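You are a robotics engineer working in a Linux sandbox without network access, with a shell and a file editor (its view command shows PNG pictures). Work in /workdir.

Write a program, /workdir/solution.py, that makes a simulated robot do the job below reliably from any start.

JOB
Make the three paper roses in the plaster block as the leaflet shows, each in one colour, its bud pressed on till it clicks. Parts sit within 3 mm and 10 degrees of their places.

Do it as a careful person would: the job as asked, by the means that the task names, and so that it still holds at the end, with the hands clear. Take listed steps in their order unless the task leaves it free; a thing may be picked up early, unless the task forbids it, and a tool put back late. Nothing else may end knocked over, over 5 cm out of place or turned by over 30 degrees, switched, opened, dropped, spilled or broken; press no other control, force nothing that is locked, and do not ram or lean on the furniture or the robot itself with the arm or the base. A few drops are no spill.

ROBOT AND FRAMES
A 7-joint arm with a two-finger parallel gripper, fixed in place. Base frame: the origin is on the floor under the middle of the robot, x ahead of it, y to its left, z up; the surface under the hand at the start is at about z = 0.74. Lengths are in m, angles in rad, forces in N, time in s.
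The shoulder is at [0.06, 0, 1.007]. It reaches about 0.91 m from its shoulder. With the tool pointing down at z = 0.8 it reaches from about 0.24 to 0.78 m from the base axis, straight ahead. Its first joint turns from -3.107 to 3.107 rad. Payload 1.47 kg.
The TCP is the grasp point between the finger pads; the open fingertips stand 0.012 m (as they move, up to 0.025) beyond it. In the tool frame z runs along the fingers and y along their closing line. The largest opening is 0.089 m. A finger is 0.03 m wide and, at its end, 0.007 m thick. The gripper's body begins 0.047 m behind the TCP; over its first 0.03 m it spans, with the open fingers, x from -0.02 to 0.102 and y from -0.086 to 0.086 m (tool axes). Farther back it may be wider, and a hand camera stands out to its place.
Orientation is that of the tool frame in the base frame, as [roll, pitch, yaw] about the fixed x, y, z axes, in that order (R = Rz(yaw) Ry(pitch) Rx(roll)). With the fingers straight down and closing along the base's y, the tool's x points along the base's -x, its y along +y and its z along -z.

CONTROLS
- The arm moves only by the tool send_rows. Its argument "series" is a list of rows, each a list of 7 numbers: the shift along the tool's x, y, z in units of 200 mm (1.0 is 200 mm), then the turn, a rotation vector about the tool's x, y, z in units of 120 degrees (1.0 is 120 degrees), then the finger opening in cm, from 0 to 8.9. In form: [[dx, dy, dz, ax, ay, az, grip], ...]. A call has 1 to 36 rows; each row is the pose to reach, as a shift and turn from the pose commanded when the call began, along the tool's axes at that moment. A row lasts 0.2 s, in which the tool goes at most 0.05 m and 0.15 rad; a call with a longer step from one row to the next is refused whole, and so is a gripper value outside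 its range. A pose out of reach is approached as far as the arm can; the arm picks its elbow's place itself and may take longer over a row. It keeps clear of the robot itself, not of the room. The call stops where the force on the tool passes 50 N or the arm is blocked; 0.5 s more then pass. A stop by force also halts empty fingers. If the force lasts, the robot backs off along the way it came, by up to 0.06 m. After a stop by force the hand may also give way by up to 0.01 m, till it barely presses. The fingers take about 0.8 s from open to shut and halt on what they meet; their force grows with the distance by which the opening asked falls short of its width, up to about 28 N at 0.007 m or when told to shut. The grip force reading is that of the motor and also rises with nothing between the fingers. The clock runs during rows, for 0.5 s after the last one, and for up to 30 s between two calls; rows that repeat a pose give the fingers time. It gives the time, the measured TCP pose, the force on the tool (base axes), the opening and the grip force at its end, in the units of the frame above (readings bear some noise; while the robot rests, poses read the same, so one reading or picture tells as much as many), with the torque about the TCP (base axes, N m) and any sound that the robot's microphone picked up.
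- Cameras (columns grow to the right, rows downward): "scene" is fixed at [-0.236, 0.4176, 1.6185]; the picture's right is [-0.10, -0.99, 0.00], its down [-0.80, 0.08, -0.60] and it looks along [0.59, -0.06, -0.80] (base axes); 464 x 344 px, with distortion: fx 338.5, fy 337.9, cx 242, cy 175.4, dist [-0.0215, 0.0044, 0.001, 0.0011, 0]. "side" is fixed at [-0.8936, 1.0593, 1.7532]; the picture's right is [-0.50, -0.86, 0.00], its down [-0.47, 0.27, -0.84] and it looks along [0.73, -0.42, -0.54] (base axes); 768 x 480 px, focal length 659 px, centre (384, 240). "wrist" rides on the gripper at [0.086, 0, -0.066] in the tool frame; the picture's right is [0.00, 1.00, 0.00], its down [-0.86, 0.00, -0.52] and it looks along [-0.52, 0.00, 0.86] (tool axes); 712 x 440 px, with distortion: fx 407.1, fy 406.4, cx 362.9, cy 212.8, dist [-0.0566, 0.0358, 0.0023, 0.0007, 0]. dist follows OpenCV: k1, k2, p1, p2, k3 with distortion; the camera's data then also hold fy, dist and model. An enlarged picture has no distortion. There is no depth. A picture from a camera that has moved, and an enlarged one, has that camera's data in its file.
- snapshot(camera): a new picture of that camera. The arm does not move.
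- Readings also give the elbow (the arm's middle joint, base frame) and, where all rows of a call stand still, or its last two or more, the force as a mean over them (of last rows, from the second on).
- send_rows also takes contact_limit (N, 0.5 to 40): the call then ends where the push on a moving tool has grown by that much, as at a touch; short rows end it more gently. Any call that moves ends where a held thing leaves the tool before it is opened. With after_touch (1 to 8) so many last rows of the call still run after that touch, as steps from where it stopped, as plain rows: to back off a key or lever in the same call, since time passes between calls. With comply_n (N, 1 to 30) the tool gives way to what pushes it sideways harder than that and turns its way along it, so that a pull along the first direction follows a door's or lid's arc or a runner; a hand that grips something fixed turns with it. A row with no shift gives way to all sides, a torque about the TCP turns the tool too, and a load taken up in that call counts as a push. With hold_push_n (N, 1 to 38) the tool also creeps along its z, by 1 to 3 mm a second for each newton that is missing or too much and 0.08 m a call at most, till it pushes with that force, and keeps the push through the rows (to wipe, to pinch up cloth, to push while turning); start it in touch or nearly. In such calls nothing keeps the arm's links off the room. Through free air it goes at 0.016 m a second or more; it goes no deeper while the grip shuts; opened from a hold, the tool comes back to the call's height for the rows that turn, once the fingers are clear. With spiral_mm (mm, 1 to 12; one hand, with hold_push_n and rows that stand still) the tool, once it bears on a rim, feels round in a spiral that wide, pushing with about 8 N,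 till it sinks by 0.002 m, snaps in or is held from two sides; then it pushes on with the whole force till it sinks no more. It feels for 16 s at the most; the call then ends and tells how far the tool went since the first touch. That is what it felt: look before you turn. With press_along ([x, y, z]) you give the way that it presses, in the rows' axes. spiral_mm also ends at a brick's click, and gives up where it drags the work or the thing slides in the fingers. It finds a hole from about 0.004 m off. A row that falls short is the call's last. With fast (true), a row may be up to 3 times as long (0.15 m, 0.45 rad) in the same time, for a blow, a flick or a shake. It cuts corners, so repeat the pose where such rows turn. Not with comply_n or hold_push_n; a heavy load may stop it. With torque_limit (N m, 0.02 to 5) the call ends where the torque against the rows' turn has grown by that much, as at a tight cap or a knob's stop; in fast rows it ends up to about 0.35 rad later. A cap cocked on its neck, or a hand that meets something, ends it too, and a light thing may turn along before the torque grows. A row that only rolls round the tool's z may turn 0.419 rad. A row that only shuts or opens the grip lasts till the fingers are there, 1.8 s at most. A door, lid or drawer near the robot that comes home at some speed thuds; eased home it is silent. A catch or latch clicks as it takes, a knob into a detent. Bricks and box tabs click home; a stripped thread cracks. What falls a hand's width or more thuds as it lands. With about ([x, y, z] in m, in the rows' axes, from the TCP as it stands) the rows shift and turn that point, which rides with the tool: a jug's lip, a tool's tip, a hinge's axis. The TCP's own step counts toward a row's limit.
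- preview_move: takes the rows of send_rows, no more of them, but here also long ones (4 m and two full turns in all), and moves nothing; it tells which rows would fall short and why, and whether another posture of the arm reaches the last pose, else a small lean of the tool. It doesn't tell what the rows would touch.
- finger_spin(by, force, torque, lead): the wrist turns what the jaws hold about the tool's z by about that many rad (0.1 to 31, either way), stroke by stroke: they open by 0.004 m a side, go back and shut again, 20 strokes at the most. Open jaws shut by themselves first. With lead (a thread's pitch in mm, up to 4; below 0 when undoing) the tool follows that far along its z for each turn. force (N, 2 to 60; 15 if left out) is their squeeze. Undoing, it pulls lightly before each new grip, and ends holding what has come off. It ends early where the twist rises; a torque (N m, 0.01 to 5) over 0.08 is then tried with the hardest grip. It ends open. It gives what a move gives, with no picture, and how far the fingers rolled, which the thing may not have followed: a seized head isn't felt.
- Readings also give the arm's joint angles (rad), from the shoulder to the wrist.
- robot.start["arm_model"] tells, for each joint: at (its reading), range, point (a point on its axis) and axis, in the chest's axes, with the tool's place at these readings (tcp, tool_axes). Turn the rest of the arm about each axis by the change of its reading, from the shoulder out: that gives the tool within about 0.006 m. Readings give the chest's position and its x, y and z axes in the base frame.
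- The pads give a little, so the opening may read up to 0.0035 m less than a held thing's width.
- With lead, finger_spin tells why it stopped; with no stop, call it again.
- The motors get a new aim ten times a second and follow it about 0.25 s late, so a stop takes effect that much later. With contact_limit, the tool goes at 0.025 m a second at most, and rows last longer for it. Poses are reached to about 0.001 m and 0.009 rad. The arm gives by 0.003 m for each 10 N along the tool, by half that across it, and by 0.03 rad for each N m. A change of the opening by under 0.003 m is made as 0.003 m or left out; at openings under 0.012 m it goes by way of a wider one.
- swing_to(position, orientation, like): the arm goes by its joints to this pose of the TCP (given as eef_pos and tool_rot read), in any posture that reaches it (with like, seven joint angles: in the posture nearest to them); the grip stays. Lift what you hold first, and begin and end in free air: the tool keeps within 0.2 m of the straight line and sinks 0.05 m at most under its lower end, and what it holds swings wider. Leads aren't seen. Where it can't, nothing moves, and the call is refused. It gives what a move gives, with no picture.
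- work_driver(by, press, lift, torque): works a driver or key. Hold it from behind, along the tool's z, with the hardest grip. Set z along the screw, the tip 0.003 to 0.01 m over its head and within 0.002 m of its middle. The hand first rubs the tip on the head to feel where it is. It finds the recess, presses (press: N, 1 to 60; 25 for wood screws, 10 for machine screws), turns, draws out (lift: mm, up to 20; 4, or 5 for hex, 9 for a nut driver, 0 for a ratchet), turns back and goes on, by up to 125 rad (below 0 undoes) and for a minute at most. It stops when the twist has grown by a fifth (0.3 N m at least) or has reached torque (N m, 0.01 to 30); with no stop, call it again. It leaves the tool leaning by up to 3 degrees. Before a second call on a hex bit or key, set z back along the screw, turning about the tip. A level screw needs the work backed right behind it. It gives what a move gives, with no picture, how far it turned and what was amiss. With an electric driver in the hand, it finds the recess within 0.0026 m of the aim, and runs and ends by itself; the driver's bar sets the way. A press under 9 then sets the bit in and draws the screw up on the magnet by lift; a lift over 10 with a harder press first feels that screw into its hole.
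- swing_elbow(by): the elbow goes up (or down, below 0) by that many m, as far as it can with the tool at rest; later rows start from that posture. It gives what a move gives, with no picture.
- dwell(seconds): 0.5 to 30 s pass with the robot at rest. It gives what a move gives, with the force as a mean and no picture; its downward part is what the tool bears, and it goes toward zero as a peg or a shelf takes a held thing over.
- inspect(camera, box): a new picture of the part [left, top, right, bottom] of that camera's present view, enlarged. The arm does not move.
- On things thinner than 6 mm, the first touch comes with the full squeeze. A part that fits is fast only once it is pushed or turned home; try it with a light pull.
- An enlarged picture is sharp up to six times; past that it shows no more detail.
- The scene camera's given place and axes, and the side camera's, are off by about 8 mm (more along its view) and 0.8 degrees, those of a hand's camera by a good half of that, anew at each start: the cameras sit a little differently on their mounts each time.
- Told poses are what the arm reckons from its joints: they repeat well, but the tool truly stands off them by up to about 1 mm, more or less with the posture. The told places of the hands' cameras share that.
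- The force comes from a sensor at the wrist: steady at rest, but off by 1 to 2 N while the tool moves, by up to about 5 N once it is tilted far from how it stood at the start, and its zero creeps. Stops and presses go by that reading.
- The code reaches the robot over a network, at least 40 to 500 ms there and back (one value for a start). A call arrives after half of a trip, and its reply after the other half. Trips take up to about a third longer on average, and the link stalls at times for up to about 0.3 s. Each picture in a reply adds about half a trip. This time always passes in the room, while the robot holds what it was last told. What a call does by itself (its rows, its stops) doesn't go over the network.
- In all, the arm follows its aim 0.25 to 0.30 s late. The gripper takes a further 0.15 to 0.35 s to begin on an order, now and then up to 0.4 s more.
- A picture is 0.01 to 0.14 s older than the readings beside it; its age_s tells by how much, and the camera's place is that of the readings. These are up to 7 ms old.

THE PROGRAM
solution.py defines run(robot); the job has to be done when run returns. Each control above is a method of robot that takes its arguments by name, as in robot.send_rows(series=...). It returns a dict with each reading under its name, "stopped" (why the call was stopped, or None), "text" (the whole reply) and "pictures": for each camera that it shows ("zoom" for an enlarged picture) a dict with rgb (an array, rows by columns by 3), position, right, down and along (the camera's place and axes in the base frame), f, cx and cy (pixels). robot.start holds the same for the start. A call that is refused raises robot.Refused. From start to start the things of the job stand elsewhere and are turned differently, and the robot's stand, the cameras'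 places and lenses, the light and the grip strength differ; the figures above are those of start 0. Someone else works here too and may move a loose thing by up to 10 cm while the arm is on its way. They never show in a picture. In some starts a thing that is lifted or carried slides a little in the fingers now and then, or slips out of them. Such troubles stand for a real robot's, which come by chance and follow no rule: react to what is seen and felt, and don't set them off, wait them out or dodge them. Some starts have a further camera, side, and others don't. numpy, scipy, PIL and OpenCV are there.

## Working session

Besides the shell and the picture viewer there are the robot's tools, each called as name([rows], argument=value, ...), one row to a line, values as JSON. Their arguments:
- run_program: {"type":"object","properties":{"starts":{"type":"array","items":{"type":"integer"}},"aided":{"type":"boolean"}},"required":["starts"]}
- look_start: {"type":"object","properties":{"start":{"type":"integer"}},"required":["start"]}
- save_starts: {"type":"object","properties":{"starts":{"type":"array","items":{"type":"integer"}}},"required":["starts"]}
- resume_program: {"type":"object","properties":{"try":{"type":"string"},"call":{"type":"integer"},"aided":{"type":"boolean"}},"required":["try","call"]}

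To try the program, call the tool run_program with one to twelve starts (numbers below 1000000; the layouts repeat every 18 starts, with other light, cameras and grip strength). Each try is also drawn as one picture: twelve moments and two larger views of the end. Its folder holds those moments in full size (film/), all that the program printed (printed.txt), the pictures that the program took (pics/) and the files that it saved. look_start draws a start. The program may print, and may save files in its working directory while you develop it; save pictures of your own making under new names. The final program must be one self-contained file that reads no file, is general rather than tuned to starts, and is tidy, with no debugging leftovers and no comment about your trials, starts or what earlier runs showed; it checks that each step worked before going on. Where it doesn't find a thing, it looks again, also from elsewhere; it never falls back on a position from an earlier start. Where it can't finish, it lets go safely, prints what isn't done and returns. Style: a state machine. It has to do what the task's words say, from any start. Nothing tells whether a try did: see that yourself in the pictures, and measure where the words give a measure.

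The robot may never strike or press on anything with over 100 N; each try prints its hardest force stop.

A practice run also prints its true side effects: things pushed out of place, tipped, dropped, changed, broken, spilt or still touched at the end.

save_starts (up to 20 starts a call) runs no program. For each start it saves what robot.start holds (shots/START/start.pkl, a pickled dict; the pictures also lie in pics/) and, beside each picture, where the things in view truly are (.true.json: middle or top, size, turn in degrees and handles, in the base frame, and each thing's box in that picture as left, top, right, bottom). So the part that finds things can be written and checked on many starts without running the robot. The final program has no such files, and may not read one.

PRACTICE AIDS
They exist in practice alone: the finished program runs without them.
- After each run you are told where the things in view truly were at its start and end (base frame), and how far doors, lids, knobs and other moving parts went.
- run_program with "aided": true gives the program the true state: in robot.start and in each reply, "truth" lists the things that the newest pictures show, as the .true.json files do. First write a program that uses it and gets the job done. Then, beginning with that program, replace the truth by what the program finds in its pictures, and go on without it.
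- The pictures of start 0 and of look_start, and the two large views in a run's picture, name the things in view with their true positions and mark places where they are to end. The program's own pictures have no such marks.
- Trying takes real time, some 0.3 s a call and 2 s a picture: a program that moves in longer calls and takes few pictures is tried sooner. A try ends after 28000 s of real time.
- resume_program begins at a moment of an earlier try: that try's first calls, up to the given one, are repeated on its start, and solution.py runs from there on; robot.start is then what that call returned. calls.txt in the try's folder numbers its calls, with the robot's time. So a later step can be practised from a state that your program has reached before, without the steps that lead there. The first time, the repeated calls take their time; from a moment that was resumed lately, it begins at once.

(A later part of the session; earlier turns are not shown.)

```bash
cd /workdir; cat src/d_fit.py src/e_survey.py src/c_parts.py
```

```text
# ---------------------------------------------------------------- fitting shapes to pictures

Fit = namedtuple("Fit", "pose support detail count")
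Prior = namedtuple("Prior", "pose axes spread")
COARSE, FINE = (6, 5, 4, 3, 2), (2, 1.5, 1, 0.8, 0.6)
CLOSE, WIDE = (3, 2.5, *FINE), (4, 3, 2.5, *FINE)


def find_edges(view, points, normals, reach, colour):
    """How far along each normal (mm) the picture shows an edge, how clearly, and where it can be seen."""
    if not len(points):
        return np.zeros(0), np.zeros(0), np.zeros(0, bool)
    pixels = view.project(points)
    across = view.project(points + normals) - pixels
    scale = np.maximum(np.linalg.norm(across, axis=1), 1e-3)
    across = across / scale[:, None]
    step = max(1.0, reach * np.median(scale) / 8)
    count = max(2, int(np.ceil(reach * np.median(scale) / step))) + 2
    ticks = step * np.arange(-count, count + 1)
    line = pixels[:, None] + ticks[:, None] * across[:, None]
    aside = 1.5 * step * (across[:, ::-1] * [1, -1])[:, None]
    values = sum(cv2.remap(view.smooth, np.float32(line + k * aside), None, cv2.INTER_LINEAR,
                           borderMode=cv2.BORDER_REPLICATE) for k in (-1, 0, 1)) / 3
    change = values[:, 2:] - values[:, :-2]
    slope = np.linalg.norm(change, axis=2)
    before, here, after = slope[:, :-2], slope[:, 1:-1], slope[:, 2:]
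    contrast = np.linalg.norm(change[:, 1:-1] / (values[:, 2:-2] + 25), axis=2)
    clarity = (here >= before) & (here >= after) & (contrast > 0.015) & (here > 2.5 * view.grain)
    clarity = clarity * contrast / (contrast + 0.05)
    if colour is not None:
        clarity = clarity * np.where(view.sample(view.near(colour), line[:, 2:-2]), 1, 0.2)
    clarity = clarity * ~view.sample(view.covered, line[:, 2:-2], True)
    pick = np.arange(len(points)), np.argmax(clarity * np.exp(-0.5 * (ticks[2:-2] / ticks[-3]) ** 2), axis=1)
    bend = np.minimum(before - 2 * here + after, -1e-6)[pick]
    offset = ticks[2:-2][pick[1]] + step * np.clip(0.5 * (before - after)[pick] / bend, -0.5, 0.5)
    return offset / scale, clarity[pick], ~view.sample(view.covered, pixels, True)


def fit(shape, colour, views, pose, reaches=FINE, prior=None, squeezed=False, screens=()):
    """Moves a shape till its edges lie on those of the pictures.

    Each view's camera may be a little off its told place. A squeezed part may be narrower along the
    fingers' closing line. Screens are other parts that may hide it. The result tells
    which share of all edges and of the details was found in place.
    """
    colour = None if shape is STEM else colour
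    prior = prior or Prior(pose, np.eye(3), [15, 15, 15, 0.5, 0.5, 0.5])
    closing, extras = views[0].tool.R[:, 1], np.zeros(1 + 3 * len(views))
    pull = np.eye(6 + len(extras))
    pull[:3, :3] = pull[3:6, 3:6] = prior.axes.T
    pull /= np.r_[prior.spread, 0.04 if squeezed else 1e-6, [0.3 if len(views) > 1 else 1e-6] * 3 * len(views)][:, None]
    for reach in reaches:
        centre, data = pose(shape.middle), []
        for k, view in enumerate(views):
            eye = view.camera.p
            points, normals, weights, detail = shape.edges(pose.local(eye))
            points, normals = pose(points), normals @ pose.R.T
            arms = points - centre
            points += extras[0] * np.outer(arms @ closing, closing) + extras[1 + 3 * k:4 + 3 * k]
            offsets, clarity, seen = find_edges(view, points, normals, reach, colour)
            for screen in screens:
                seen &= ~screen.shape.hides(screen.pose.local(points), screen.pose.local(eye))
            data.append(np.column_stack([offsets, clarity, weights, detail, normals, np.cross(arms, normals),
                                         (arms @ closing) * (normals @ closing),
                                         np.kron(np.eye(len(views))[k], normals)])[seen])
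        data = np.concatenate(data)
        (offsets, clarity, weights, detail), J = data[:, :4].T, data[:, 4:]
        away = np.r_[centre - prior.pose(shape.middle), turn_vector(pose.R @ prior.pose.R.T), extras]
        step = 0 * away
        for tolerance in reach * np.array([0.6, 0.4, 0.3]):
            trust = weights * clarity / (1 + ((offsets - J @ step) / tolerance) ** 2) / (0.1 + 0.4 * reach) ** 2
            step = np.linalg.solve(J.T * trust @ J + pull.T @ pull, J.T * trust @ offsets - pull.T @ pull @ away)
        R = turn(step[3:6]) @ pose.R
        pose, extras = Pose(centre + step[:3] - R @ shape.middle, R), extras + step[6:]
    tolerance = max(0.15, 0.55 / views[0].scale(centre)) + 0.2 * reach
    hits = weights * np.minimum(2.5 * clarity, 1) * np.exp(-0.5 * ((offsets - J @ step) / tolerance) ** 2)
    return Fit(pose, hits.sum() / (weights.sum() + 3), hits @ detail / (detail.sum() + 3), len(hits))


def colour_share(shape, colour, views, pose):
    """The share of a part's outline area that shows its colour, in the view where it is least."""
    points = pose(shape.middle + 0.8 * (shape.skin - shape.middle))
    classes = [view.sample(view.classes, view.project(points)) for view in views]
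    return min(np.sum(c == colour) / (np.sum(c != HIDDEN) + 3) for c in classes)


def merit(result):
    return result.support + 0.3 * result.detail


def seek(shape, colour, views, pose, spread, screens=()):
    """Best fit of a part that keeps about its attitude, from places up to 6 mm round a pose."""
    asides = [radius * heading(side) for radius in (3, 6) for side in np.arange(0, 2 * np.pi, 3 / radius)]
    fits = []
    for aside, reaches in [(0 * Z, FINE), (0 * Z, WIDE)] + [(aside, FINE) for aside in asides]:
        start = pose.shifted(aside)
        fits.append(fit(shape, colour, views, start, reaches, Prior(start, np.eye(3), spread), screens=screens))
        if fits[-1].support > 0.8:
            break
    return max(fits, key=merit)


def recognise(shape, colour, views, middle):
    """Best fit of a loose ring or bud near a point, tried from many attitudes, the likely ones first."""
    def start(R):
        return Pose(middle - R @ shape.middle, R)

    if isinstance(shape, Bowl):
        groups = [[(0, 1), (25, 6), (180, 1)], [(50, 10), (75, 12), (100, 12)], [(125, 10), (155, 6)]]
        spins = np.array([0, 20, -20]) * DEG
    else:
        groups = [[(90, 18)], [(0, 1), (65, 12), (115, 12), (180, 1)], [(35, 8), (145, 8)]]
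        spins = np.arange(0, 360, 20) * DEG
    fits = []
    for group in groups:
        attitudes = [turn(heading(side) * tilt * DEG) for tilt, count in group
                     for side in np.arange(count) * 2 * np.pi / count]
        rough = sorted((fit(shape, colour, views, start(R), COARSE) for R in attitudes), key=merit)[-5:]
        fits += [fit(shape, colour, views, r.pose * Pose(0 * Z, turn(Z * spin)), CLOSE)
                 for r in rough for spin in spins]
        if max(fits, key=merit).support > 0.75:
            break
    return max(fits, key=merit)


def recognise_standing(views, foot):
    """Best fit of a stem that stands about upright on or beside a point."""
    def attempt(pose, reaches):
        return fit(STEM, None, views, pose, reaches, Prior(pose, np.eye(3), [4, 4, 2, 0.02, 0.02, 0.5]))

    fits = []
    for aside in (0 * Z, 5 * X, -5 * X, 5 * Y, -5 * Y):
        rough = [attempt(Pose(foot + aside, turn(Z * spin)), COARSE) for spin in np.arange(0, 360, 30) * DEG]
        fits += [attempt(r.pose, FINE) for r in sorted(rough, key=merit)[-3:]]
        if max(fits, key=merit).detail > 0.75:
            break
    return max(fits, key=merit)


def recognise_lying(views, middle, side):
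    """Best fit of a stem whose green length lies about level through a point, along a heading."""
    fits = []
    for slopes, spins in (((0,), (0, 180)), ((0, 15, -15, 30, -30), range(0, 360, 30))):
        attitudes = [turn(Z * (side + end)) @ turn(Y * (90 + slope) * DEG) @ turn(Z * (90 + spin) * DEG)
                     for end in (0, np.pi) for slope in slopes for spin in spins]
        rough = [fit(STEM, None, views, Pose(middle - R @ Z * COLLAR / 2, R), COARSE) for R in attitudes]
        fits += [fit(STEM, None, views, r.pose, WIDE) for r in sorted(rough, key=merit)[-4:]]
        if max(fits, key=merit).support > 0.7:
            break
    return max(fits, key=merit)


def recognise_held(shape, view, pose, opening):
    """Best fit of a part in the fingers. Unless it is plainly as before, it is sought slid and swivelled."""
    def attempt(start, reaches):
        prior = Prior(start, view.tool.R, [2, 0.7, 1.5, 0.03 if shape is STEM else 0.1, 0.08, 0.06])
        return fit(shape, None, [view], start, reaches, prior, isinstance(shape, Bowl))

    def likelihood(result):
        return merit(result) - 0.15 * np.linalg.norm(result.pose.axis - pose.axis)

    best = attempt(pose, WIDE)
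    if best.support > 0.76:
        return best
    pads = view.tool * Pose((finger_reach(opening) - 6) * Z)
    swivel = 5 / np.linalg.norm(pose(shape.skin) - pads.p, axis=1).max()
    rolls = (-1, 0, 1) if isinstance(shape, Bowl) else (0,)
    starts = [pads * Pose([x, 0, z], turn(swivel * np.array([roll, pitch, 0]))) * pads.inverse() * pose
              for x, z, roll, pitch in itertools.product((-6, 0, 6), (-5, 0, 5), rolls, range(-4, 5))]
    rough = sorted((attempt(start, COARSE[1:]) for start in starts), key=likelihood)[-4:] + [best]
    spins = {BUD: range(-60, 61, 15), STEM: (-15, 0, 15)}.get(shape, (-8, 0, 8))
    fits = [attempt(r.pose * Pose(0 * Z, turn(Z * spin * DEG)), CLOSE) for r in rough for spin in spins]
    return max(fits + [best], key=likelihood)
# ---------------------------------------------------------------- finding things on the bench

class Mosaic:
    """Colour classes of several views, laid on level planes of a grid."""

    def __init__(self, views, low, high, cell):
        self.views, self.low, self.cell = views, np.array(low, float), cell
        self.shape = tuple(np.int32((np.array(high) - low) / cell))

    def place(self, index):
        return self.low + self.cell * np.array(index)

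    def layers(self, height):
        """What each view shows at the cells of a plane."""
        corners = np.float32(list(itertools.product(*[(0, 20)] * 2)))
        for view in self.views:
            middle = (view.on_plane(view.centre, height)[:2] - self.low) / self.cell
            cells = np.float32(corners + np.rint(middle))
            pixels = view.project(np.column_stack([self.place(cells), np.full(4, height)]))
            warp = cv2.getPerspectiveTransform(cells[:, ::-1].copy(), np.float32(pixels))
            yield cv2.warpPerspective(view.classes, warp, self.shape[::-1],
                                      flags=cv2.INTER_NEAREST | cv2.WARP_INVERSE_MAP)

    def shares(self, height):
        """For each class, the share of the views that show it at each cell of a plane."""
        counts = np.zeros((8, *self.shape), np.float32)
        for layer in self.layers(height):
            counts += layer == np.arange(8)[:, None, None]
        counts[HIDDEN] = 0
        return counts / np.maximum(counts.sum(axis=0), min(2, len(self.views)))

    def match(self, image, template, radius, angles):
        """Best place and turn of a template, a function of its own coordinates, and its score."""
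        ticks = self.cell * np.arange(-int(radius / self.cell), int(radius / self.cell) + 1)
        x, y = np.meshgrid(ticks, ticks, indexing="ij")
        best = -np.inf, None, None
        for angle in angles:
            kernel = template(x * np.cos(angle) + y * np.sin(angle), y * np.cos(angle) - x * np.sin(angle))
            score = cv2.filter2D(image, -1, np.float32(kernel), borderType=cv2.BORDER_CONSTANT)
            peak = np.unravel_index(score.argmax(), score.shape)
            if score[peak] > best[0]:
                best = score[peak], self.place(peak), angle
        return best


def bench_mosaic(views, cell):
    return Mosaic(views, (-300, -900), (1100, 1000), cell)


def local_mosaic(views, centre, reach, cell):
    return Mosaic(views, centre[:2] - reach, centre[:2] + reach, cell)


def disc(radius):
    return cv2.getStructuringElement(cv2.MORPH_ELLIPSE, [2 * int(radius) + 1] * 2)


def find_block(views, top):
    """Rough pose of the block's top face: a pale bar with nothing pale round it."""
    def bar(u, v):
        inner, outer = (abs(u) < 116) & (abs(v) < 27), (abs(u) < 140) & (abs(v) < 52)
        band = outer & ~((abs(u) < 124) & (abs(v) < 35))
        return inner / inner.sum() - band / band.sum()

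    mosaic = bench_mosaic(views, 4.0)
    score, place, angle = mosaic.match(mosaic.shares(top)[CREAM], bar, 150, np.arange(0, 180, 4) * DEG)
    return Pose([*place, top], turn(Z * angle)) if score > 0.55 else None


def find_leaflet(views, block, table):
    """Pose of the leaflet's lower edge: a printed card near the block with bare table round its foot."""
    def card(u, v):
        inner = (abs(u) < 205) & (v > 4) & (v < 60)
        front = (abs(u) < 205) & (v < -4) & (v > -30)
        sides = (abs(u) > 225) & (abs(u) < 260) & (v > -30) & (v < 40)
        return inner / inner.sum() - 0.5 * front / front.sum() - 0.5 * sides / sides.sum()

    mosaic = local_mosaic(views, block.p, 600, 6.0)
    shares = mosaic.shares(table + 4)
    paper = shares[[CREAM, PINK, RED]].sum(axis=0) - shares[[WOOD, MAT]].sum(axis=0)
    angles = np.arctan2(block.p[1], block.p[0]) + np.arange(-160, -20, 3) * DEG
    score, place, angle = mosaic.match(paper, card, 270, angles)
    if score < 1.35:
        return None
    rough = Pose([*place, table + 4], turn(Z * angle) @ turn(X * LEAFLET_SLOPE))
    prior = Prior(rough, turn(Z * angle), [10, 10, 1, 0.01, 0.01, 0.1])
    return fit(LEAFLET, CREAM, facing_views(views, rough.p, 4), rough, (15, 12, 8, 6, 4, 3), prior).pose


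def facing_views(views, point, count):
    """The views that have a point nearest to their middle."""
    return sorted(views, key=lambda view: np.linalg.norm(view.project(point) - view.centre))[:count]


Spot = namedtuple("Spot", "colour middle radius standing")


def find_standing_stems(views, table):
    """Places where an upright line is green all along, and where a stem's shape fits."""
    mosaic = bench_mosaic(views, 2.0)
    heights = table + np.array([36, 50, 80, 92, 104, 112])
    score = cv2.GaussianBlur(sum(mosaic.shares(z)[GREEN] for z in heights) / len(heights), (0, 0), 0.7)
    spots = []
    while score.max() > 0.55:
        peak = np.unravel_index(score.argmax(), score.shape)
        cv2.circle(score, [int(v) for v in peak[::-1]], 15, 0, -1)
        foot = np.r_[mosaic.place(peak), table + MAT_THICKNESS]
        found = recognise_standing(facing_views(views, foot + STEM.middle, 3), foot)
        if found.detail > 0.6:
            spots.append(Spot(GREEN, found.pose(STEM.middle), 30.0, True))
    return spots


def find_lying_stem(views, point, table):
    """Best fit of a stem along the best green line near a point."""
    def shaft(u, v):
        return (abs(u) < COLLAR / 2) * np.select([abs(v) < 3, abs(v) < 9], [1.0, -0.1])

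    mosaic, height = local_mosaic(views, point, 100, 1.5), table + 13
    _, place, angle = mosaic.match(mosaic.shares(height)[GREEN], shaft, 58, np.arange(0, 180, 2) * DEG)
    return recognise_lying(views, np.r_[place, height], angle)


def find_spots(mosaic, table):
    """Small patches of the parts' colours, each with the radius of the largest circle that it holds."""
    height, cell = table + 18, mosaic.cell
    shares, spots = mosaic.shares(height), []
    for colour in (GREEN, RED, CREAM, PINK):
        mask = cv2.morphologyEx(np.uint8(shares[colour] > 0.55), cv2.MORPH_OPEN, disc(2.5 / cell))
        mask = cv2.morphologyEx(mask, cv2.MORPH_CLOSE, disc(5 / cell))
        _, labels, stats, _ = cv2.connectedComponentsWithStats(mask)
        mask[stats[labels, cv2.CC_STAT_AREA] * cell ** 2 > 8000] = 0
        depth = cv2.distanceTransform(mask, cv2.DIST_L2, 5) * cell
        room = cv2.GaussianBlur(depth, (0, 0), 3 / cell)
        while room.max() > 3.5:
            peak = np.unravel_index(room.argmax(), room.shape)
            spots.append(Spot(colour, np.r_[mosaic.place(peak), height], max(float(depth[peak]), 3.0), False))
            cv2.circle(room, [int(v) for v in peak[::-1]], int((1.2 * depth[peak] + 6) / cell), 0, -1)
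    return spots


def find_hole(view, guess, reach):
    """Pixel of the dark spot on the pale block within so many mm of a guessed point, or None."""
    scale, pixel = view.scale(guess), view.project(guess)
    half = int((reach + 8) * scale)
    if not view.contains(pixel, half):
        return None
    corner = np.int32(pixel) - half
    window = np.s_[corner[1]:corner[1] + 2 * half + 1, corner[0]:corner[0] + 2 * half + 1]
    grey = view.smooth[window].mean(axis=2)
    ground = cv2.morphologyEx(grey, cv2.MORPH_CLOSE, np.ones([int(5 * scale) * 2 + 1] * 2))
    darkness = np.clip((0.9 - grey / np.maximum(ground, 1)) / 0.35, 0, 1)
    count, labels, stats, middles = cv2.connectedComponentsWithStats(np.uint8(darkness > 0.1))
    for k in sorted(range(1, count), key=lambda k: np.linalg.norm(middles[k] - half)):
        spot = cv2.dilate(np.uint8(labels == k), np.ones((3, 3))) > 0
        around = (cv2.dilate(np.uint8(spot), np.ones([int(3 * scale) * 2 + 1] * 2)) > 0) & ~spot
        if (15 < darkness[spot].sum() / scale ** 2 < 70 and max(stats[k, 2:4]) < 11 * scale + 3
                and np.mean(view.classes[window][around] == CREAM) > 0.85):
            moments = cv2.moments(darkness * spot)
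            return corner + np.array([moments["m10"], moments["m01"]]) / moments["m00"]
    return None


def calibrate(eye, views, block):
    """Sets the camera's mount from the block's holes; gives the block's pose, or None if too few agree."""
    def unpack(x):
        return (Pose(CAMERA.p + x[:3], turn(x[3:6]) @ CAMERA.R),
                Pose(block.p + x[6:9], turn(Z * x[9]) @ block.R))

    def misses(x):
        mount, top = unpack(x)
        errors = [view.project(top(hole * X), view.tool * mount) - pixel for view, hole, pixel in spots]
        return np.r_[np.ravel(errors) / 0.5, x / [6, 6, 6, 0.012, 0.012, 0.012, 20, 20, 4, 0.2]]

    x, top = np.zeros(10), block
    for reach in (16, 6):
        spots = [(view, hole, find_hole(view, top(hole * X), reach)) for view in views for hole in HOLES]
        spots = [spot for spot in spots if spot[2] is not None]
        if len(spots) < 10:
            return None
        x = least_squares(misses, x, loss="soft_l1", x_scale=[1, 1, 1, .002, .002, .002, 1, 1, 1, .01]).x
        eye.mount, top = unpack(x)
    return top if np.median(abs(misses(x)[:-10])) < 1.5 else None
CALYX = Bowl("calyx", [(5.5, 0), (10, 0.7), (14.6, 2), (19.5, 4.1), (23.7, 7.5), (26.6, 10)],
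             [(-28.3, 14.6, 2), (-22.3, 17.2, 3), (-16.8, 19.5, 4.1), (-11.3, 21.8, 5.6), (-5.3, 24, 7.5),
              (0.7, 26.4, 9.8), (6.7, 24, 7.5), (12.7, 21.8, 5.6), (18.2, 19.5, 4.1), (23.7, 17.2, 3),
              (29.7, 14.6, 2)])
LARGE = Bowl("large ring", [(5.5, 0), (12, 1.5), (17.6, 4), (21.3, 7.2), (25.5, 12), (28.7, 18)],
             [(-36.6, 23.7, 10.7), (-30.6, 25.7, 13.6), (-23.6, 27, 15.8), (-16.6, 27.9, 17.1), (-6.6, 28.5, 17.9),
              (3.4, 28.7, 18), (13.4, 28.5, 17.3), (23.4, 27.7, 15.5), (30.4, 26.6, 13.3), (34, 25.8, 11.8)])
MEDIUM = Bowl("medium ring", [(5.5, 0), (10.3, 1.8), (14.9, 5), (17.8, 9), (19.8, 14.5), (22.2, 20)],
              [(-35, 19, 13.9), (-29, 20, 16.3), (-23, 20.9, 18.1), (-16, 21.5, 19.2), (-7, 22, 20), (2, 22.2, 20),
               (11, 22.2, 19.7), (20, 21.9, 18.6), (27, 21.3, 17.1), (33, 20.6, 15.1)])
SMALL = Bowl("small ring", [(5.5, 0), (7.8, 2), (10.9, 5.5), (12.8, 10), (13.9, 15), (15.2, 20.4)],
             [(-36, 12.9, 15), (-30, 13.5, 17.3), (-23, 14.1, 18.8), (-17, 14.6, 19.8), (-7, 15, 20.4), (3, 15.2, 20.4),
              (13, 15.25, 20), (23, 14.9, 18.7), (29, 14.4, 17.1), (33, 14.2, 15.8)])
BUD = Roll("bud", [(5.42, 0), (7.72, 7), (7.72, 20)], 1.56,
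           [25.6, 26.3, 26.1, 24.8, 24.9, 25.8, 26.5, 26.3, 25.3, 24.9, 26.2, 27, 26.8, 26, 25.9])
LEAF = [0, 5.2, 8.4, 9.7, 8.9, 6.7, 3.6, 0]
STEM = Shape("stem", [(2, 0), (3, 2.5), (3, 97.5), (6.5, 105.5), (6.5, 108), (2, 108.1), (2, 135.5), (0.9, 139)],
             [circle(6.5, 108), circle(2, 0, count=12), circle(0.9, 139, count=8)],
             [leaf((0.5, 0, 45.8), (29.9, 0, 63.9), (-0.23, 1, 0.39), LEAF),
              leaf((-0.5, 0, 55.8), (-29.9, 0, 73.9), (0.23, -1, 0.39), LEAF)])
SPIKE = Shape("spike", [(2, 112), (2, 135.5), (0.9, 139)], [circle(0.9, 139, count=8)])
COLLAR = 108.0
HOLES = np.array([-80.0, 0.0, 80.0])
BLOCK_SIZE = np.array([236.0, 58.0, 50.0])
BLOCK = Slab("block", rectangle((-118, 118), (-29, 29), 5), [circle(3.5, 0, x, 16) for x in HOLES])
LEAFLET_SIZE = np.array([420.0, 335.0])
LEAFLET_SLOPE = 60 * DEG
LEAFLET = Slab("leaflet", rectangle((-210, 210), (0, 335), 10))
MAT_THICKNESS = 6.0
```

```bash
cd /workdir; cat src/a_core.py src/a_eye.py
```

```text
"""Builds the three paper roses of the leaflet in the plaster block.

The program is a state machine (class Job). It maps the bench with the hand camera, calibrates that
camera on the block's holes, and then takes the leaflet's steps in order. For each part it fits an
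edge model to close pictures, plans a free grasp, measures the part in the fingers and its target,
lowers it under a force guard and looks at the result. Lengths are in mm, angles in rad.
"""
import itertools
import re
from collections import namedtuple
from contextlib import suppress
from functools import cached_property

import cv2
import numpy as np
from scipy.optimize import least_squares
from scipy.spatial.distance import cdist
from scipy.spatial.transform import Rotation

X, Y, Z = np.eye(3)
DEG = np.pi / 180


class Setback(Exception):
    """A step did not go as planned."""


class Slip(Setback):
    """The part is gone from the fingers, or sits in them in an unknown way."""


# ---------------------------------------------------------------- geometry

def unit(v):
    v = np.asarray(v, float)
    return v / np.maximum(np.linalg.norm(v, axis=-1, keepdims=True), 1e-12)


def turn(vector):
    """Rotation matrix of a rotation vector."""
    return cv2.Rodrigues(np.asarray(vector, float))[0]


def turn_vector(R):
    return Rotation.from_matrix(R).as_rotvec()


def heading(angle):
    return np.array([np.cos(angle), np.sin(angle), 0.0])


def wrap(angle, period=2 * np.pi):
    return (angle + period / 2) % period - period / 2


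def lean(axis):
    """The smallest rotation that takes z to this axis."""
    axis = unit(axis)
    side = np.cross(Z, axis)
    return turn((unit(side) if side.any() else X) * np.arccos(np.clip(axis[2], -1, 1)))


class Pose:
    """A rigid placement: position p and axes R."""

    def __init__(self, p, R=np.eye(3)):
        self.p, self.R = np.array(p, float), np.array(R, float)

    def __mul__(self, other):
        return Pose(self.p + self.R @ other.p, self.R @ other.R)

    def __call__(self, points):
        return np.asarray(points, float) @ self.R.T + self.p

    def inverse(self):
        return Pose(-self.p @ self.R, self.R.T)

    def local(self, points):
        return (np.asarray(points, float) - self.p) @ self.R

    def shifted(self, by):
        return Pose(self.p + by, self.R)

    def toward(self, other, share):
        return Pose(self.p + share * (other.p - self.p), self.R @ turn(share * turn_vector(self.R.T @ other.R)))

    def distance(self, other):
        return np.linalg.norm(other.p - self.p)

    def angle(self, other):
        return np.arccos(np.clip((np.trace(self.R.T @ other.R) - 1) / 2, -1, 1))

    @property
    def axis(self):
        return self.R[:, 2]

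    @property
    def tilt(self):
        return np.arccos(np.clip(self.R[2, 2], -1, 1))

    @property
    def spin(self):
        """Turn about the own axis, counted from the frame that has only been leaned."""
        x = lean(self.axis).T @ self.R[:, 0]
        return np.arctan2(x[1], x[0])


def hand_axes(camera_side, pitch=0.0):
    """Tool pointing down with its camera toward a heading; pitch swings the fingers that way too."""
    x = heading(camera_side)
    return np.column_stack([x, np.cross(-Z, x), -Z]) @ turn(Y * pitch)


# ---------------------------------------------------------------- the arm

OPEN = 88.0


def finger_reach(opening):
    """How far the fingertips stand beyond the TCP; the linkage draws them back as they open."""
    return np.sqrt(55.0 ** 2 - ((opening - 19.0) / 2) ** 2) - 29.7


def finger_boxes(opening):
    """The fingers and their linkage as boxes in the tool frame: [box, axis, (low, high)]."""
    half, tip = opening / 2, finger_reach(opening)
    boxes = np.array([((-15, 15), (half, half + 7), (tip - 16, tip)),
                      ((-15, 15), (half, half + 17), (tip - 50, tip - 15)),
                      ((-16, 16), (half, half + 42), (tip - 75, tip - 31))])
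    return np.r_[boxes, np.sort(boxes * [[1], [-1], [1]])]


BODY_BOXES = np.array([((-22, 22), (-45, 45), (-80, -47)), ((-40, 40), (-45, 45), (-150, -70)),
                       ((-68, -35), (-28, 28), (-150, -80)), ((62, 114), (-24, 24), (-110, -47)),
                       ((30, 90), (-10, 10), (-150, -70)), ((-50, 50), (-50, 50), (-310, -140))], float)


def corners(boxes):
    return boxes[:, np.arange(3), list(itertools.product((0, 1), repeat=3))]


def box_distance(points, boxes):
    """Signed distance of each point from the nearest box."""
    middle, half = np.float32([boxes.mean(axis=2).T, np.ptp(boxes, axis=2).T / 2])[..., None]
    beyond = abs(np.ascontiguousarray(points.T, np.float32)[:, None] - middle) - half
    return np.min(np.sqrt(np.sum(np.maximum(beyond, 0) ** 2, axis=0)) + np.minimum(beyond.max(axis=0), 0), axis=0)


class Kinematics:
    """Forward and inverse kinematics from the robot's own arm model."""

    def __init__(self, start):
        model = start["arm_model"]
        chest = Pose(np.array(start["chest position"]) * 1000, np.array(start["chest axes"]).T)
        self.rest = np.array(model["at"])
        self.low, self.high = np.array(model["range"]).T
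        self.low[5] = -1.05  # bent further this way, the hand comes too near the forearm
        self.points = chest(np.array(model["point"]) * 1000)
        self.axes = unit(np.array(model["axis"]) @ chest.R.T)
        axes = Rotation.from_matrix(chest.R @ np.array(model["tool_axes"]).T).as_matrix()
        self.tool = Pose(chest(np.array(model["tcp"]) * 1000), axes)
        self.shoulder = self.points[1]

    def forward(self, q):
        """Tool pose, and a point and the direction of each joint's axis."""
        R, p = np.eye(3), np.zeros(3)
        points, axes = np.empty((7, 3)), np.empty((7, 3))
        for i in range(7):
            points[i], axes[i] = R @ self.points[i] + p, R @ self.axes[i]
            R = R @ turn(self.axes[i] * (q[i] - self.rest[i]))
            p = points[i] - R @ self.points[i]
        return Pose(p, R) * self.tool, points, axes

    def azimuth(self, p):
        return np.arctan2(p[1] - self.shoulder[1], p[0] - self.shoulder[0])

    def radius(self, p):
        return np.hypot(*(p - self.shoulder)[:2])

    def solve(self, goal, seed, spare=0.0):
        """Joint angles near the seed that reach the goal, if asked with room to spare; else None."""
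        q, damping = np.array(seed, float), np.diag([40, 40, 1e9 if spare else 400, 40, 40, 40, 40])
        for _ in range(30):
            tool, points, axes = self.forward(q)
            miss = np.r_[goal.p - tool.p, 300 * turn_vector(goal.R @ tool.R.T)]
            if np.linalg.norm(miss) < 0.3:
                stretch = np.linalg.norm(points[5] - self.shoulder)
                roomy = np.all((q > self.low + 0.15 * spare) & (q < self.high - 0.15 * spare))
                return q if roomy and 215 + 25 * spare < stretch < 646 - 8 * spare else None
            J = np.vstack([np.cross(axes, tool.p - points).T, 300 * axes.T])
            step = np.linalg.solve(J.T @ J + damping, J.T @ miss)
            q += step * min(1.0, 0.5 / abs(step).max())
        return None

    def postures(self, goal):
        """The elbow-up postures that reach the goal, the least twisted one first."""
        found = []
        for side in (1, -1):
            wrist = goal.p - 246 * goal.axis
            out = heading(self.azimuth(wrist))
            forearm = unit(out - 0.5 * Z)
            across = unit(forearm - (forearm @ goal.axis) * goal.axis) * side
            wrist = wrist - 76 * across
            if np.linalg.norm(wrist - self.shoulder) > 680:
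                continue
            normal = np.cross(Z, out)
            bend_axis = unit(np.cross(forearm, goal.axis)) * side
            q5 = np.arctan2(np.cross(normal, bend_axis) @ forearm, normal @ bend_axis)
            q6 = side * np.arccos(np.clip(forearm @ goal.axis, -1, 1))
            q7 = np.arctan2(-across @ goal.R[:, 1], across @ goal.R[:, 0])
            stretch = np.clip(np.linalg.norm(wrist - self.shoulder), 200, 640)
            bend = np.pi - np.arccos((298 ** 2 + 351 ** 2 - stretch ** 2) / (2 * 298 * 351)) + 0.4
            q = self.solve(goal, [self.azimuth(wrist), 1.4 - 0.65 * bend, 0, bend, q5, q6, q7], spare=1.0)
            if q is not None and q[3] > 0.6 and abs(q[4]) < 2.3:
                found.append(q)
        return sorted(found, key=lambda q: abs(q[4]))


class Arm:
    """Sends motions and keeps track of the pose that the robot was last told."""

    def __init__(self, robot):
        self.robot = robot
        self.kin = Kinematics(robot.start)
        self.reply = robot.start
        self.aim = self.pose
        self.grip = min(self.opening, OPEN)
        self.clicked = False

    @property
    def pose(self):
        axes = Rotation.from_euler("xyz", self.reply["tool_rot"]).as_matrix()
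        return Pose(np.array(self.reply["eef_pos"]) * 1000, axes)

    @property
    def joints(self):
        return np.array(self.reply["joint angles"])

    @property
    def opening(self):
        return self.reply["grip_width"] * 1000

    @property
    def pinches(self):
        """Whether something keeps the fingers from the opening asked."""
        return self.opening > self.grip + 1.5

    @property
    def force(self):
        return np.array(self.reply["ft_force"])

    def move(self, goal, step=35.0, rest=0):
        """Straight move through free air, in steps of so many mm per row. True if it got there."""
        return self.follow([(goal, step)], rest)

    def follow(self, legs, rest=0):
        """Straight moves, each given by its goal and step, in one call."""
        self._send(legs, rest)
        return not (self._resync() or self.reply["stopped"])

    def feel(self, goal, step, limit):
        """Straight move that ends where the push has grown by the limit (N). True if it ran to its end."""
        self._send([(goal, step)], 0, contact_limit=limit)
        return not self.reply["stopped"]

    def _send(self, legs, rest, **guard):
        poses = [self.aim]
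        for goal, step in legs:
            start = poses[-1]
            count = int(np.clip(np.ceil(max(start.distance(goal) / step, start.angle(goal) / 0.12)), 1, 36 - rest))
            poses += [start.toward(goal, k / count) for k in range(1, count + 1)]
        rows = [[*self.aim.local(pose.p) / 200, *turn_vector(self.aim.R.T @ pose.R) / (120 * DEG), self.grip / 10]
                for pose in poses[1:] + poses[-1:] * rest]
        self.reply = self.robot.send_rows(series=[[float(v) for v in row] for row in rows], **guard)
        self.clicked |= bool(re.search("heard.*(snap|click)", self.reply["text"]))
        start, self.aim = self.aim, poses[-1]
        if self.reply["stopped"]:
            way = self.aim.p - start.p
            self.aim = start.toward(self.aim, np.clip((self.pose.p - start.p) @ way / max(way @ way, 1e-6), 0, 1))

    def swing(self, goal, joints):
        """Move by the joints to a pose in a chosen posture. False if the robot finds no way."""
        angles = Rotation.from_matrix(goal.R).as_euler("xyz")
        try:
            self.reply = self.robot.swing_to(position=(goal.p / 1000).tolist(), orientation=angles.tolist(),
                                             like=[float(v) for v in joints])
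        except self.robot.Refused:
            return False
        self.aim = goal
        self._resync()
        if self.reply["stopped"]:
            raise Setback(self.reply["stopped"])
        return True

        self.grip = float(np.clip(opening, 0, OPEN))
        self._send([(self.aim, 1)], 1)

    def pinch(self, width):
        """Shuts the fingers on a thing of about this width, asking only a few mm less than they find."""
        self.set_grip(width - 4.5)
        while self.opening < self.grip + 2.8 and self.grip > max(0.0, width - 9):
            self.set_grip(self.grip - 3.2)

    def _resync(self):
        """Adopts the measured pose where the arm has clearly not followed its aim."""
        pose = self.pose
        missed = pose.distance(self.aim) > 3 or pose.angle(self.aim) > 0.03
        if missed:
            self.aim = pose
        return missed
# ---------------------------------------------------------------- the hand camera

CAMERA = Pose([86.3, 0, -65.9], np.column_stack([Y, unit([-0.856, 0, -0.517]), unit([-0.517, 0, 0.856])]))
NADIR = np.arctan2(0.517, 0.856)


HIDDEN, DARK, MAT, WOOD, GREEN, RED, CREAM, PINK = range(8)


def chroma(rgb):
    """Warmth (red over blue) and tint (magenta over green) of each pixel, and its red level."""
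    smooth = cv2.GaussianBlur(rgb.astype(np.float32), (0, 0), 1.0)
    r, g, b = np.moveaxis(np.log(smooth + 8), -1, 0)
    return r - b, (r + b) / 2 - g, smooth[..., 0]


class Palette:
    """Names colours. The cutting mats, on which the green parts stand, give the white balance."""

    def __init__(self, views):
        samples = []
        for view in views:
            warmth, tint, level = chroma(view.rgb)
            green = cv2.morphologyEx(np.uint8((tint < -0.28) & (level > 15)), cv2.MORPH_OPEN, np.ones((5, 5)))
            gap = cv2.distanceTransform(1 - green, cv2.DIST_L2, 3)
            near = (gap > 6) & (gap < 25) & (level > 50) & (abs(tint) < 0.2)
            samples.append(np.column_stack([warmth[near], tint[near]]))
        samples = np.concatenate(samples)
        self.known = len(samples) > 200
        self.mat = np.zeros(2)
        if self.known:
            coolest = np.percentile(samples[:, 0], 20)
            self.mat = np.median(samples[abs(samples[:, 0] - coolest) < 0.04], axis=0)

    def classify(self, rgb):
        """Class of each pixel. CREAM takes in white plaster and paper as well."""
        warmth, tint, level = chroma(rgb)
        warmth, tint = warmth - self.mat[0], tint - self.mat[1]
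        wood = warmth + tint > np.interp(level, [110, 160, 215, 245], [0.35, 0.32, 0.28, 0.25])
        pale = warmth > np.interp(level, [60, 110, 150, 210, 230], [0.22, 0.10, 0.06, 0.05, -1])
        return np.select([tint < -0.2, (tint > 0.42) & (warmth + tint > 1.15), level < 45,
                          (tint > 0.17) & (level > 60), wood, pale & (tint < 0.09)],
                         [GREEN, RED, DARK, PINK, WOOD, CREAM], MAT)


class View:
    """An undistorted picture of the hand camera with the tool pose that it was taken from."""

    def __init__(self, eye, picture, tcp, screens):
        self.eye, self.screens, self.masks = eye, screens, {}
        self.f = picture["f"]
        self.centre = np.array([picture["cx"], picture["cy"]], float)
        self.rgb = picture["rgb"]
        self.size = np.array(self.rgb.shape[1::-1])
        if "dist" in picture:
            lens = np.array([[self.f, 0, picture["cx"]], [0, picture["fy"], picture["cy"]], [0, 0, 1]])
            ideal = lens.copy()
            ideal[1, 1] = self.f
            maps = cv2.initUndistortRectifyMap(lens, np.array(picture["dist"], float), None, ideal,
                                               tuple(self.size), cv2.CV_32FC1)
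            self.rgb = cv2.remap(self.rgb, *maps, cv2.INTER_CUBIC, borderMode=cv2.BORDER_REPLICATE)
        axes = np.column_stack([picture["right"], picture["down"], picture["along"]])
        self.tool = Pose(tcp, Rotation.from_matrix(axes @ CAMERA.R.T).as_matrix())

    @property
    def camera(self):
        return self.tool * self.eye.mount

    def project(self, points, camera=None):
        d = (camera or self.camera).local(points)
        return self.centre + self.f * d[..., :2] / np.maximum(d[..., 2:], 1.0)

    def rays(self, pixels):
        d = (np.asarray(pixels, float) - self.centre) / self.f
        return unit(np.concatenate([d, np.ones_like(d[..., :1])], -1) @ self.camera.R.T)

    def on_plane(self, pixels, height):
        rays, eye = self.rays(pixels), self.camera.p
        return eye + rays * (height - eye[2]) / np.minimum(rays[..., 2:], -1e-3)

    def scale(self, point):
        """Pixels per mm at this point."""
        return self.f / max(self.camera.local(point)[2], 1.0)

    def contains(self, pixels, margin=0):
        return np.all((pixels >= margin) & (pixels <= self.size - 1 - margin), axis=-1)

    def sample(self, image, pixels, outside=0):
        """Nearest values of an image of this view."""
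        index = np.clip(np.rint(pixels), 0, self.size - 1).astype(int)
        return np.where(self.contains(pixels), image[index[..., 1], index[..., 0]], outside)

    @cached_property
    def smooth(self):
        return cv2.GaussianBlur(self.rgb.astype(np.float32), (0, 0), 0.9)

    @cached_property
    def grain(self):
        """The usual change of colour over two pixels where there is no edge."""
        return np.median(np.linalg.norm(self.smooth[::3, 2::3] - self.smooth[::3, :-2:3], axis=2))

    def outline_mask(self, bodies):
        """Mask of convex bodies, each given by points."""
        mask = np.zeros(self.rgb.shape[:2], np.uint8)
        for body in bodies:
            cv2.fillConvexPoly(mask, cv2.convexHull(np.int32(np.clip(self.project(body), -1e4, 1e4))), 1)
        return mask > 0

    @cached_property
    def covered(self):
        """Mask of the pixels that the hand and its load hide."""
        return self.outline_mask(self.tool(body) for body in self.screens)

    @cached_property
    def classes(self):
        return np.where(self.covered, HIDDEN, self.eye.palette.classify(self.rgb)).astype(np.uint8)

    def forget(self):
        """Drops the masks, which depend on the camera's mount."""
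        self.masks = {}
        for name in ("covered", "classes"):
            vars(self).pop(name, None)

    def behind(self, load):
        """This view, for things that lie behind the hand's load."""
        self.screens.append(load)
        self.forget()
        return self

    def hide(self, bodies, colour=None):
        """Marks convex bodies as hidden in the classes, or only what they show of one colour."""
        self.classes[self.outline_mask(bodies) & (colour is None or self.classes == colour)] = HIDDEN

    def near(self, colour):
        """Mask of the pixels of a colour and their neighbours."""
        if colour not in self.masks:
            mask = cv2.morphologyEx(np.uint8(self.classes == colour), cv2.MORPH_OPEN, np.ones((3, 3)))
            self.masks[colour] = cv2.dilate(mask, np.ones((9, 9))) > 0
        return self.masks[colour]


class Eye:
    """Takes pictures with the hand camera and holds its calibration."""

    def __init__(self, arm):
        self.arm = arm
        self.mount = CAMERA
        self.palette = None
        self.lens = arm.robot.start["pictures"].get("wrist") or self._snapshot()
        self.size = np.array(self.lens["rgb"].shape[1::-1])

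    def _snapshot(self):
        return self.arm.robot.snapshot(camera="wrist")["pictures"]["wrist"]

    def _screens(self, load):
        """Convex bodies in the tool frame that block the view: the fingers and what they carry."""
        bodies = list(corners(finger_boxes(self.arm.opening + 1) + [-1, 1]))
        return bodies if load is None else bodies + [load]

    def _pixels(self, points):
        d = self.mount.local(points)
        return [self.lens["cx"], self.lens["cy"]] + self.lens["f"] * d[..., :2] / np.maximum(d[..., 2:], 10)

    def wide(self):
        return View(self, self._snapshot(), self.arm.pose.p, self._screens(None))

    def close(self, centre, radius, load=None):
        """Enlarged picture of a ball round a point."""
        point = self.arm.pose.local(centre)
        half = np.clip(self.lens["f"] * radius / max(self.mount.local(point)[2], 40), 36, self.size[1] / 2 - 1)
        half = np.array([max(half, 59), half])
        middle = np.clip(self._pixels(point), half, self.size - half)
        reply = self.arm.robot.inspect(camera="wrist", box=[int(v) for v in np.r_[middle - half, middle + half]])
        return View(self, reply["pictures"]["zoom"], self.arm.pose.p, self._screens(load))

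    def sees(self, tool, centre, radius, load=None):
        """Whether a ball would be in free view from a tool pose."""
        point = tool.local(centre)
        pixel, margin = self._pixels(point), self.lens["f"] * radius / max(self.mount.local(point)[2], 10)
        hulls = [cv2.convexHull(np.float32(self._pixels(body))) for body in self._screens(load)]
        return (np.all((pixel > margin + 10) & (pixel < self.size - margin - 10))
                and all(cv2.pointPolygonTest(hull, pixel.tolist(), True) < -margin for hull in hulls))

    def facing(self, point, axes, distance, offset=(0.0, 0.0)):
        """Tool pose from which the point is seen at this depth, offset (mm) right and down."""
        return Pose(point - axes @ self.mount([*offset, distance]), axes)
```

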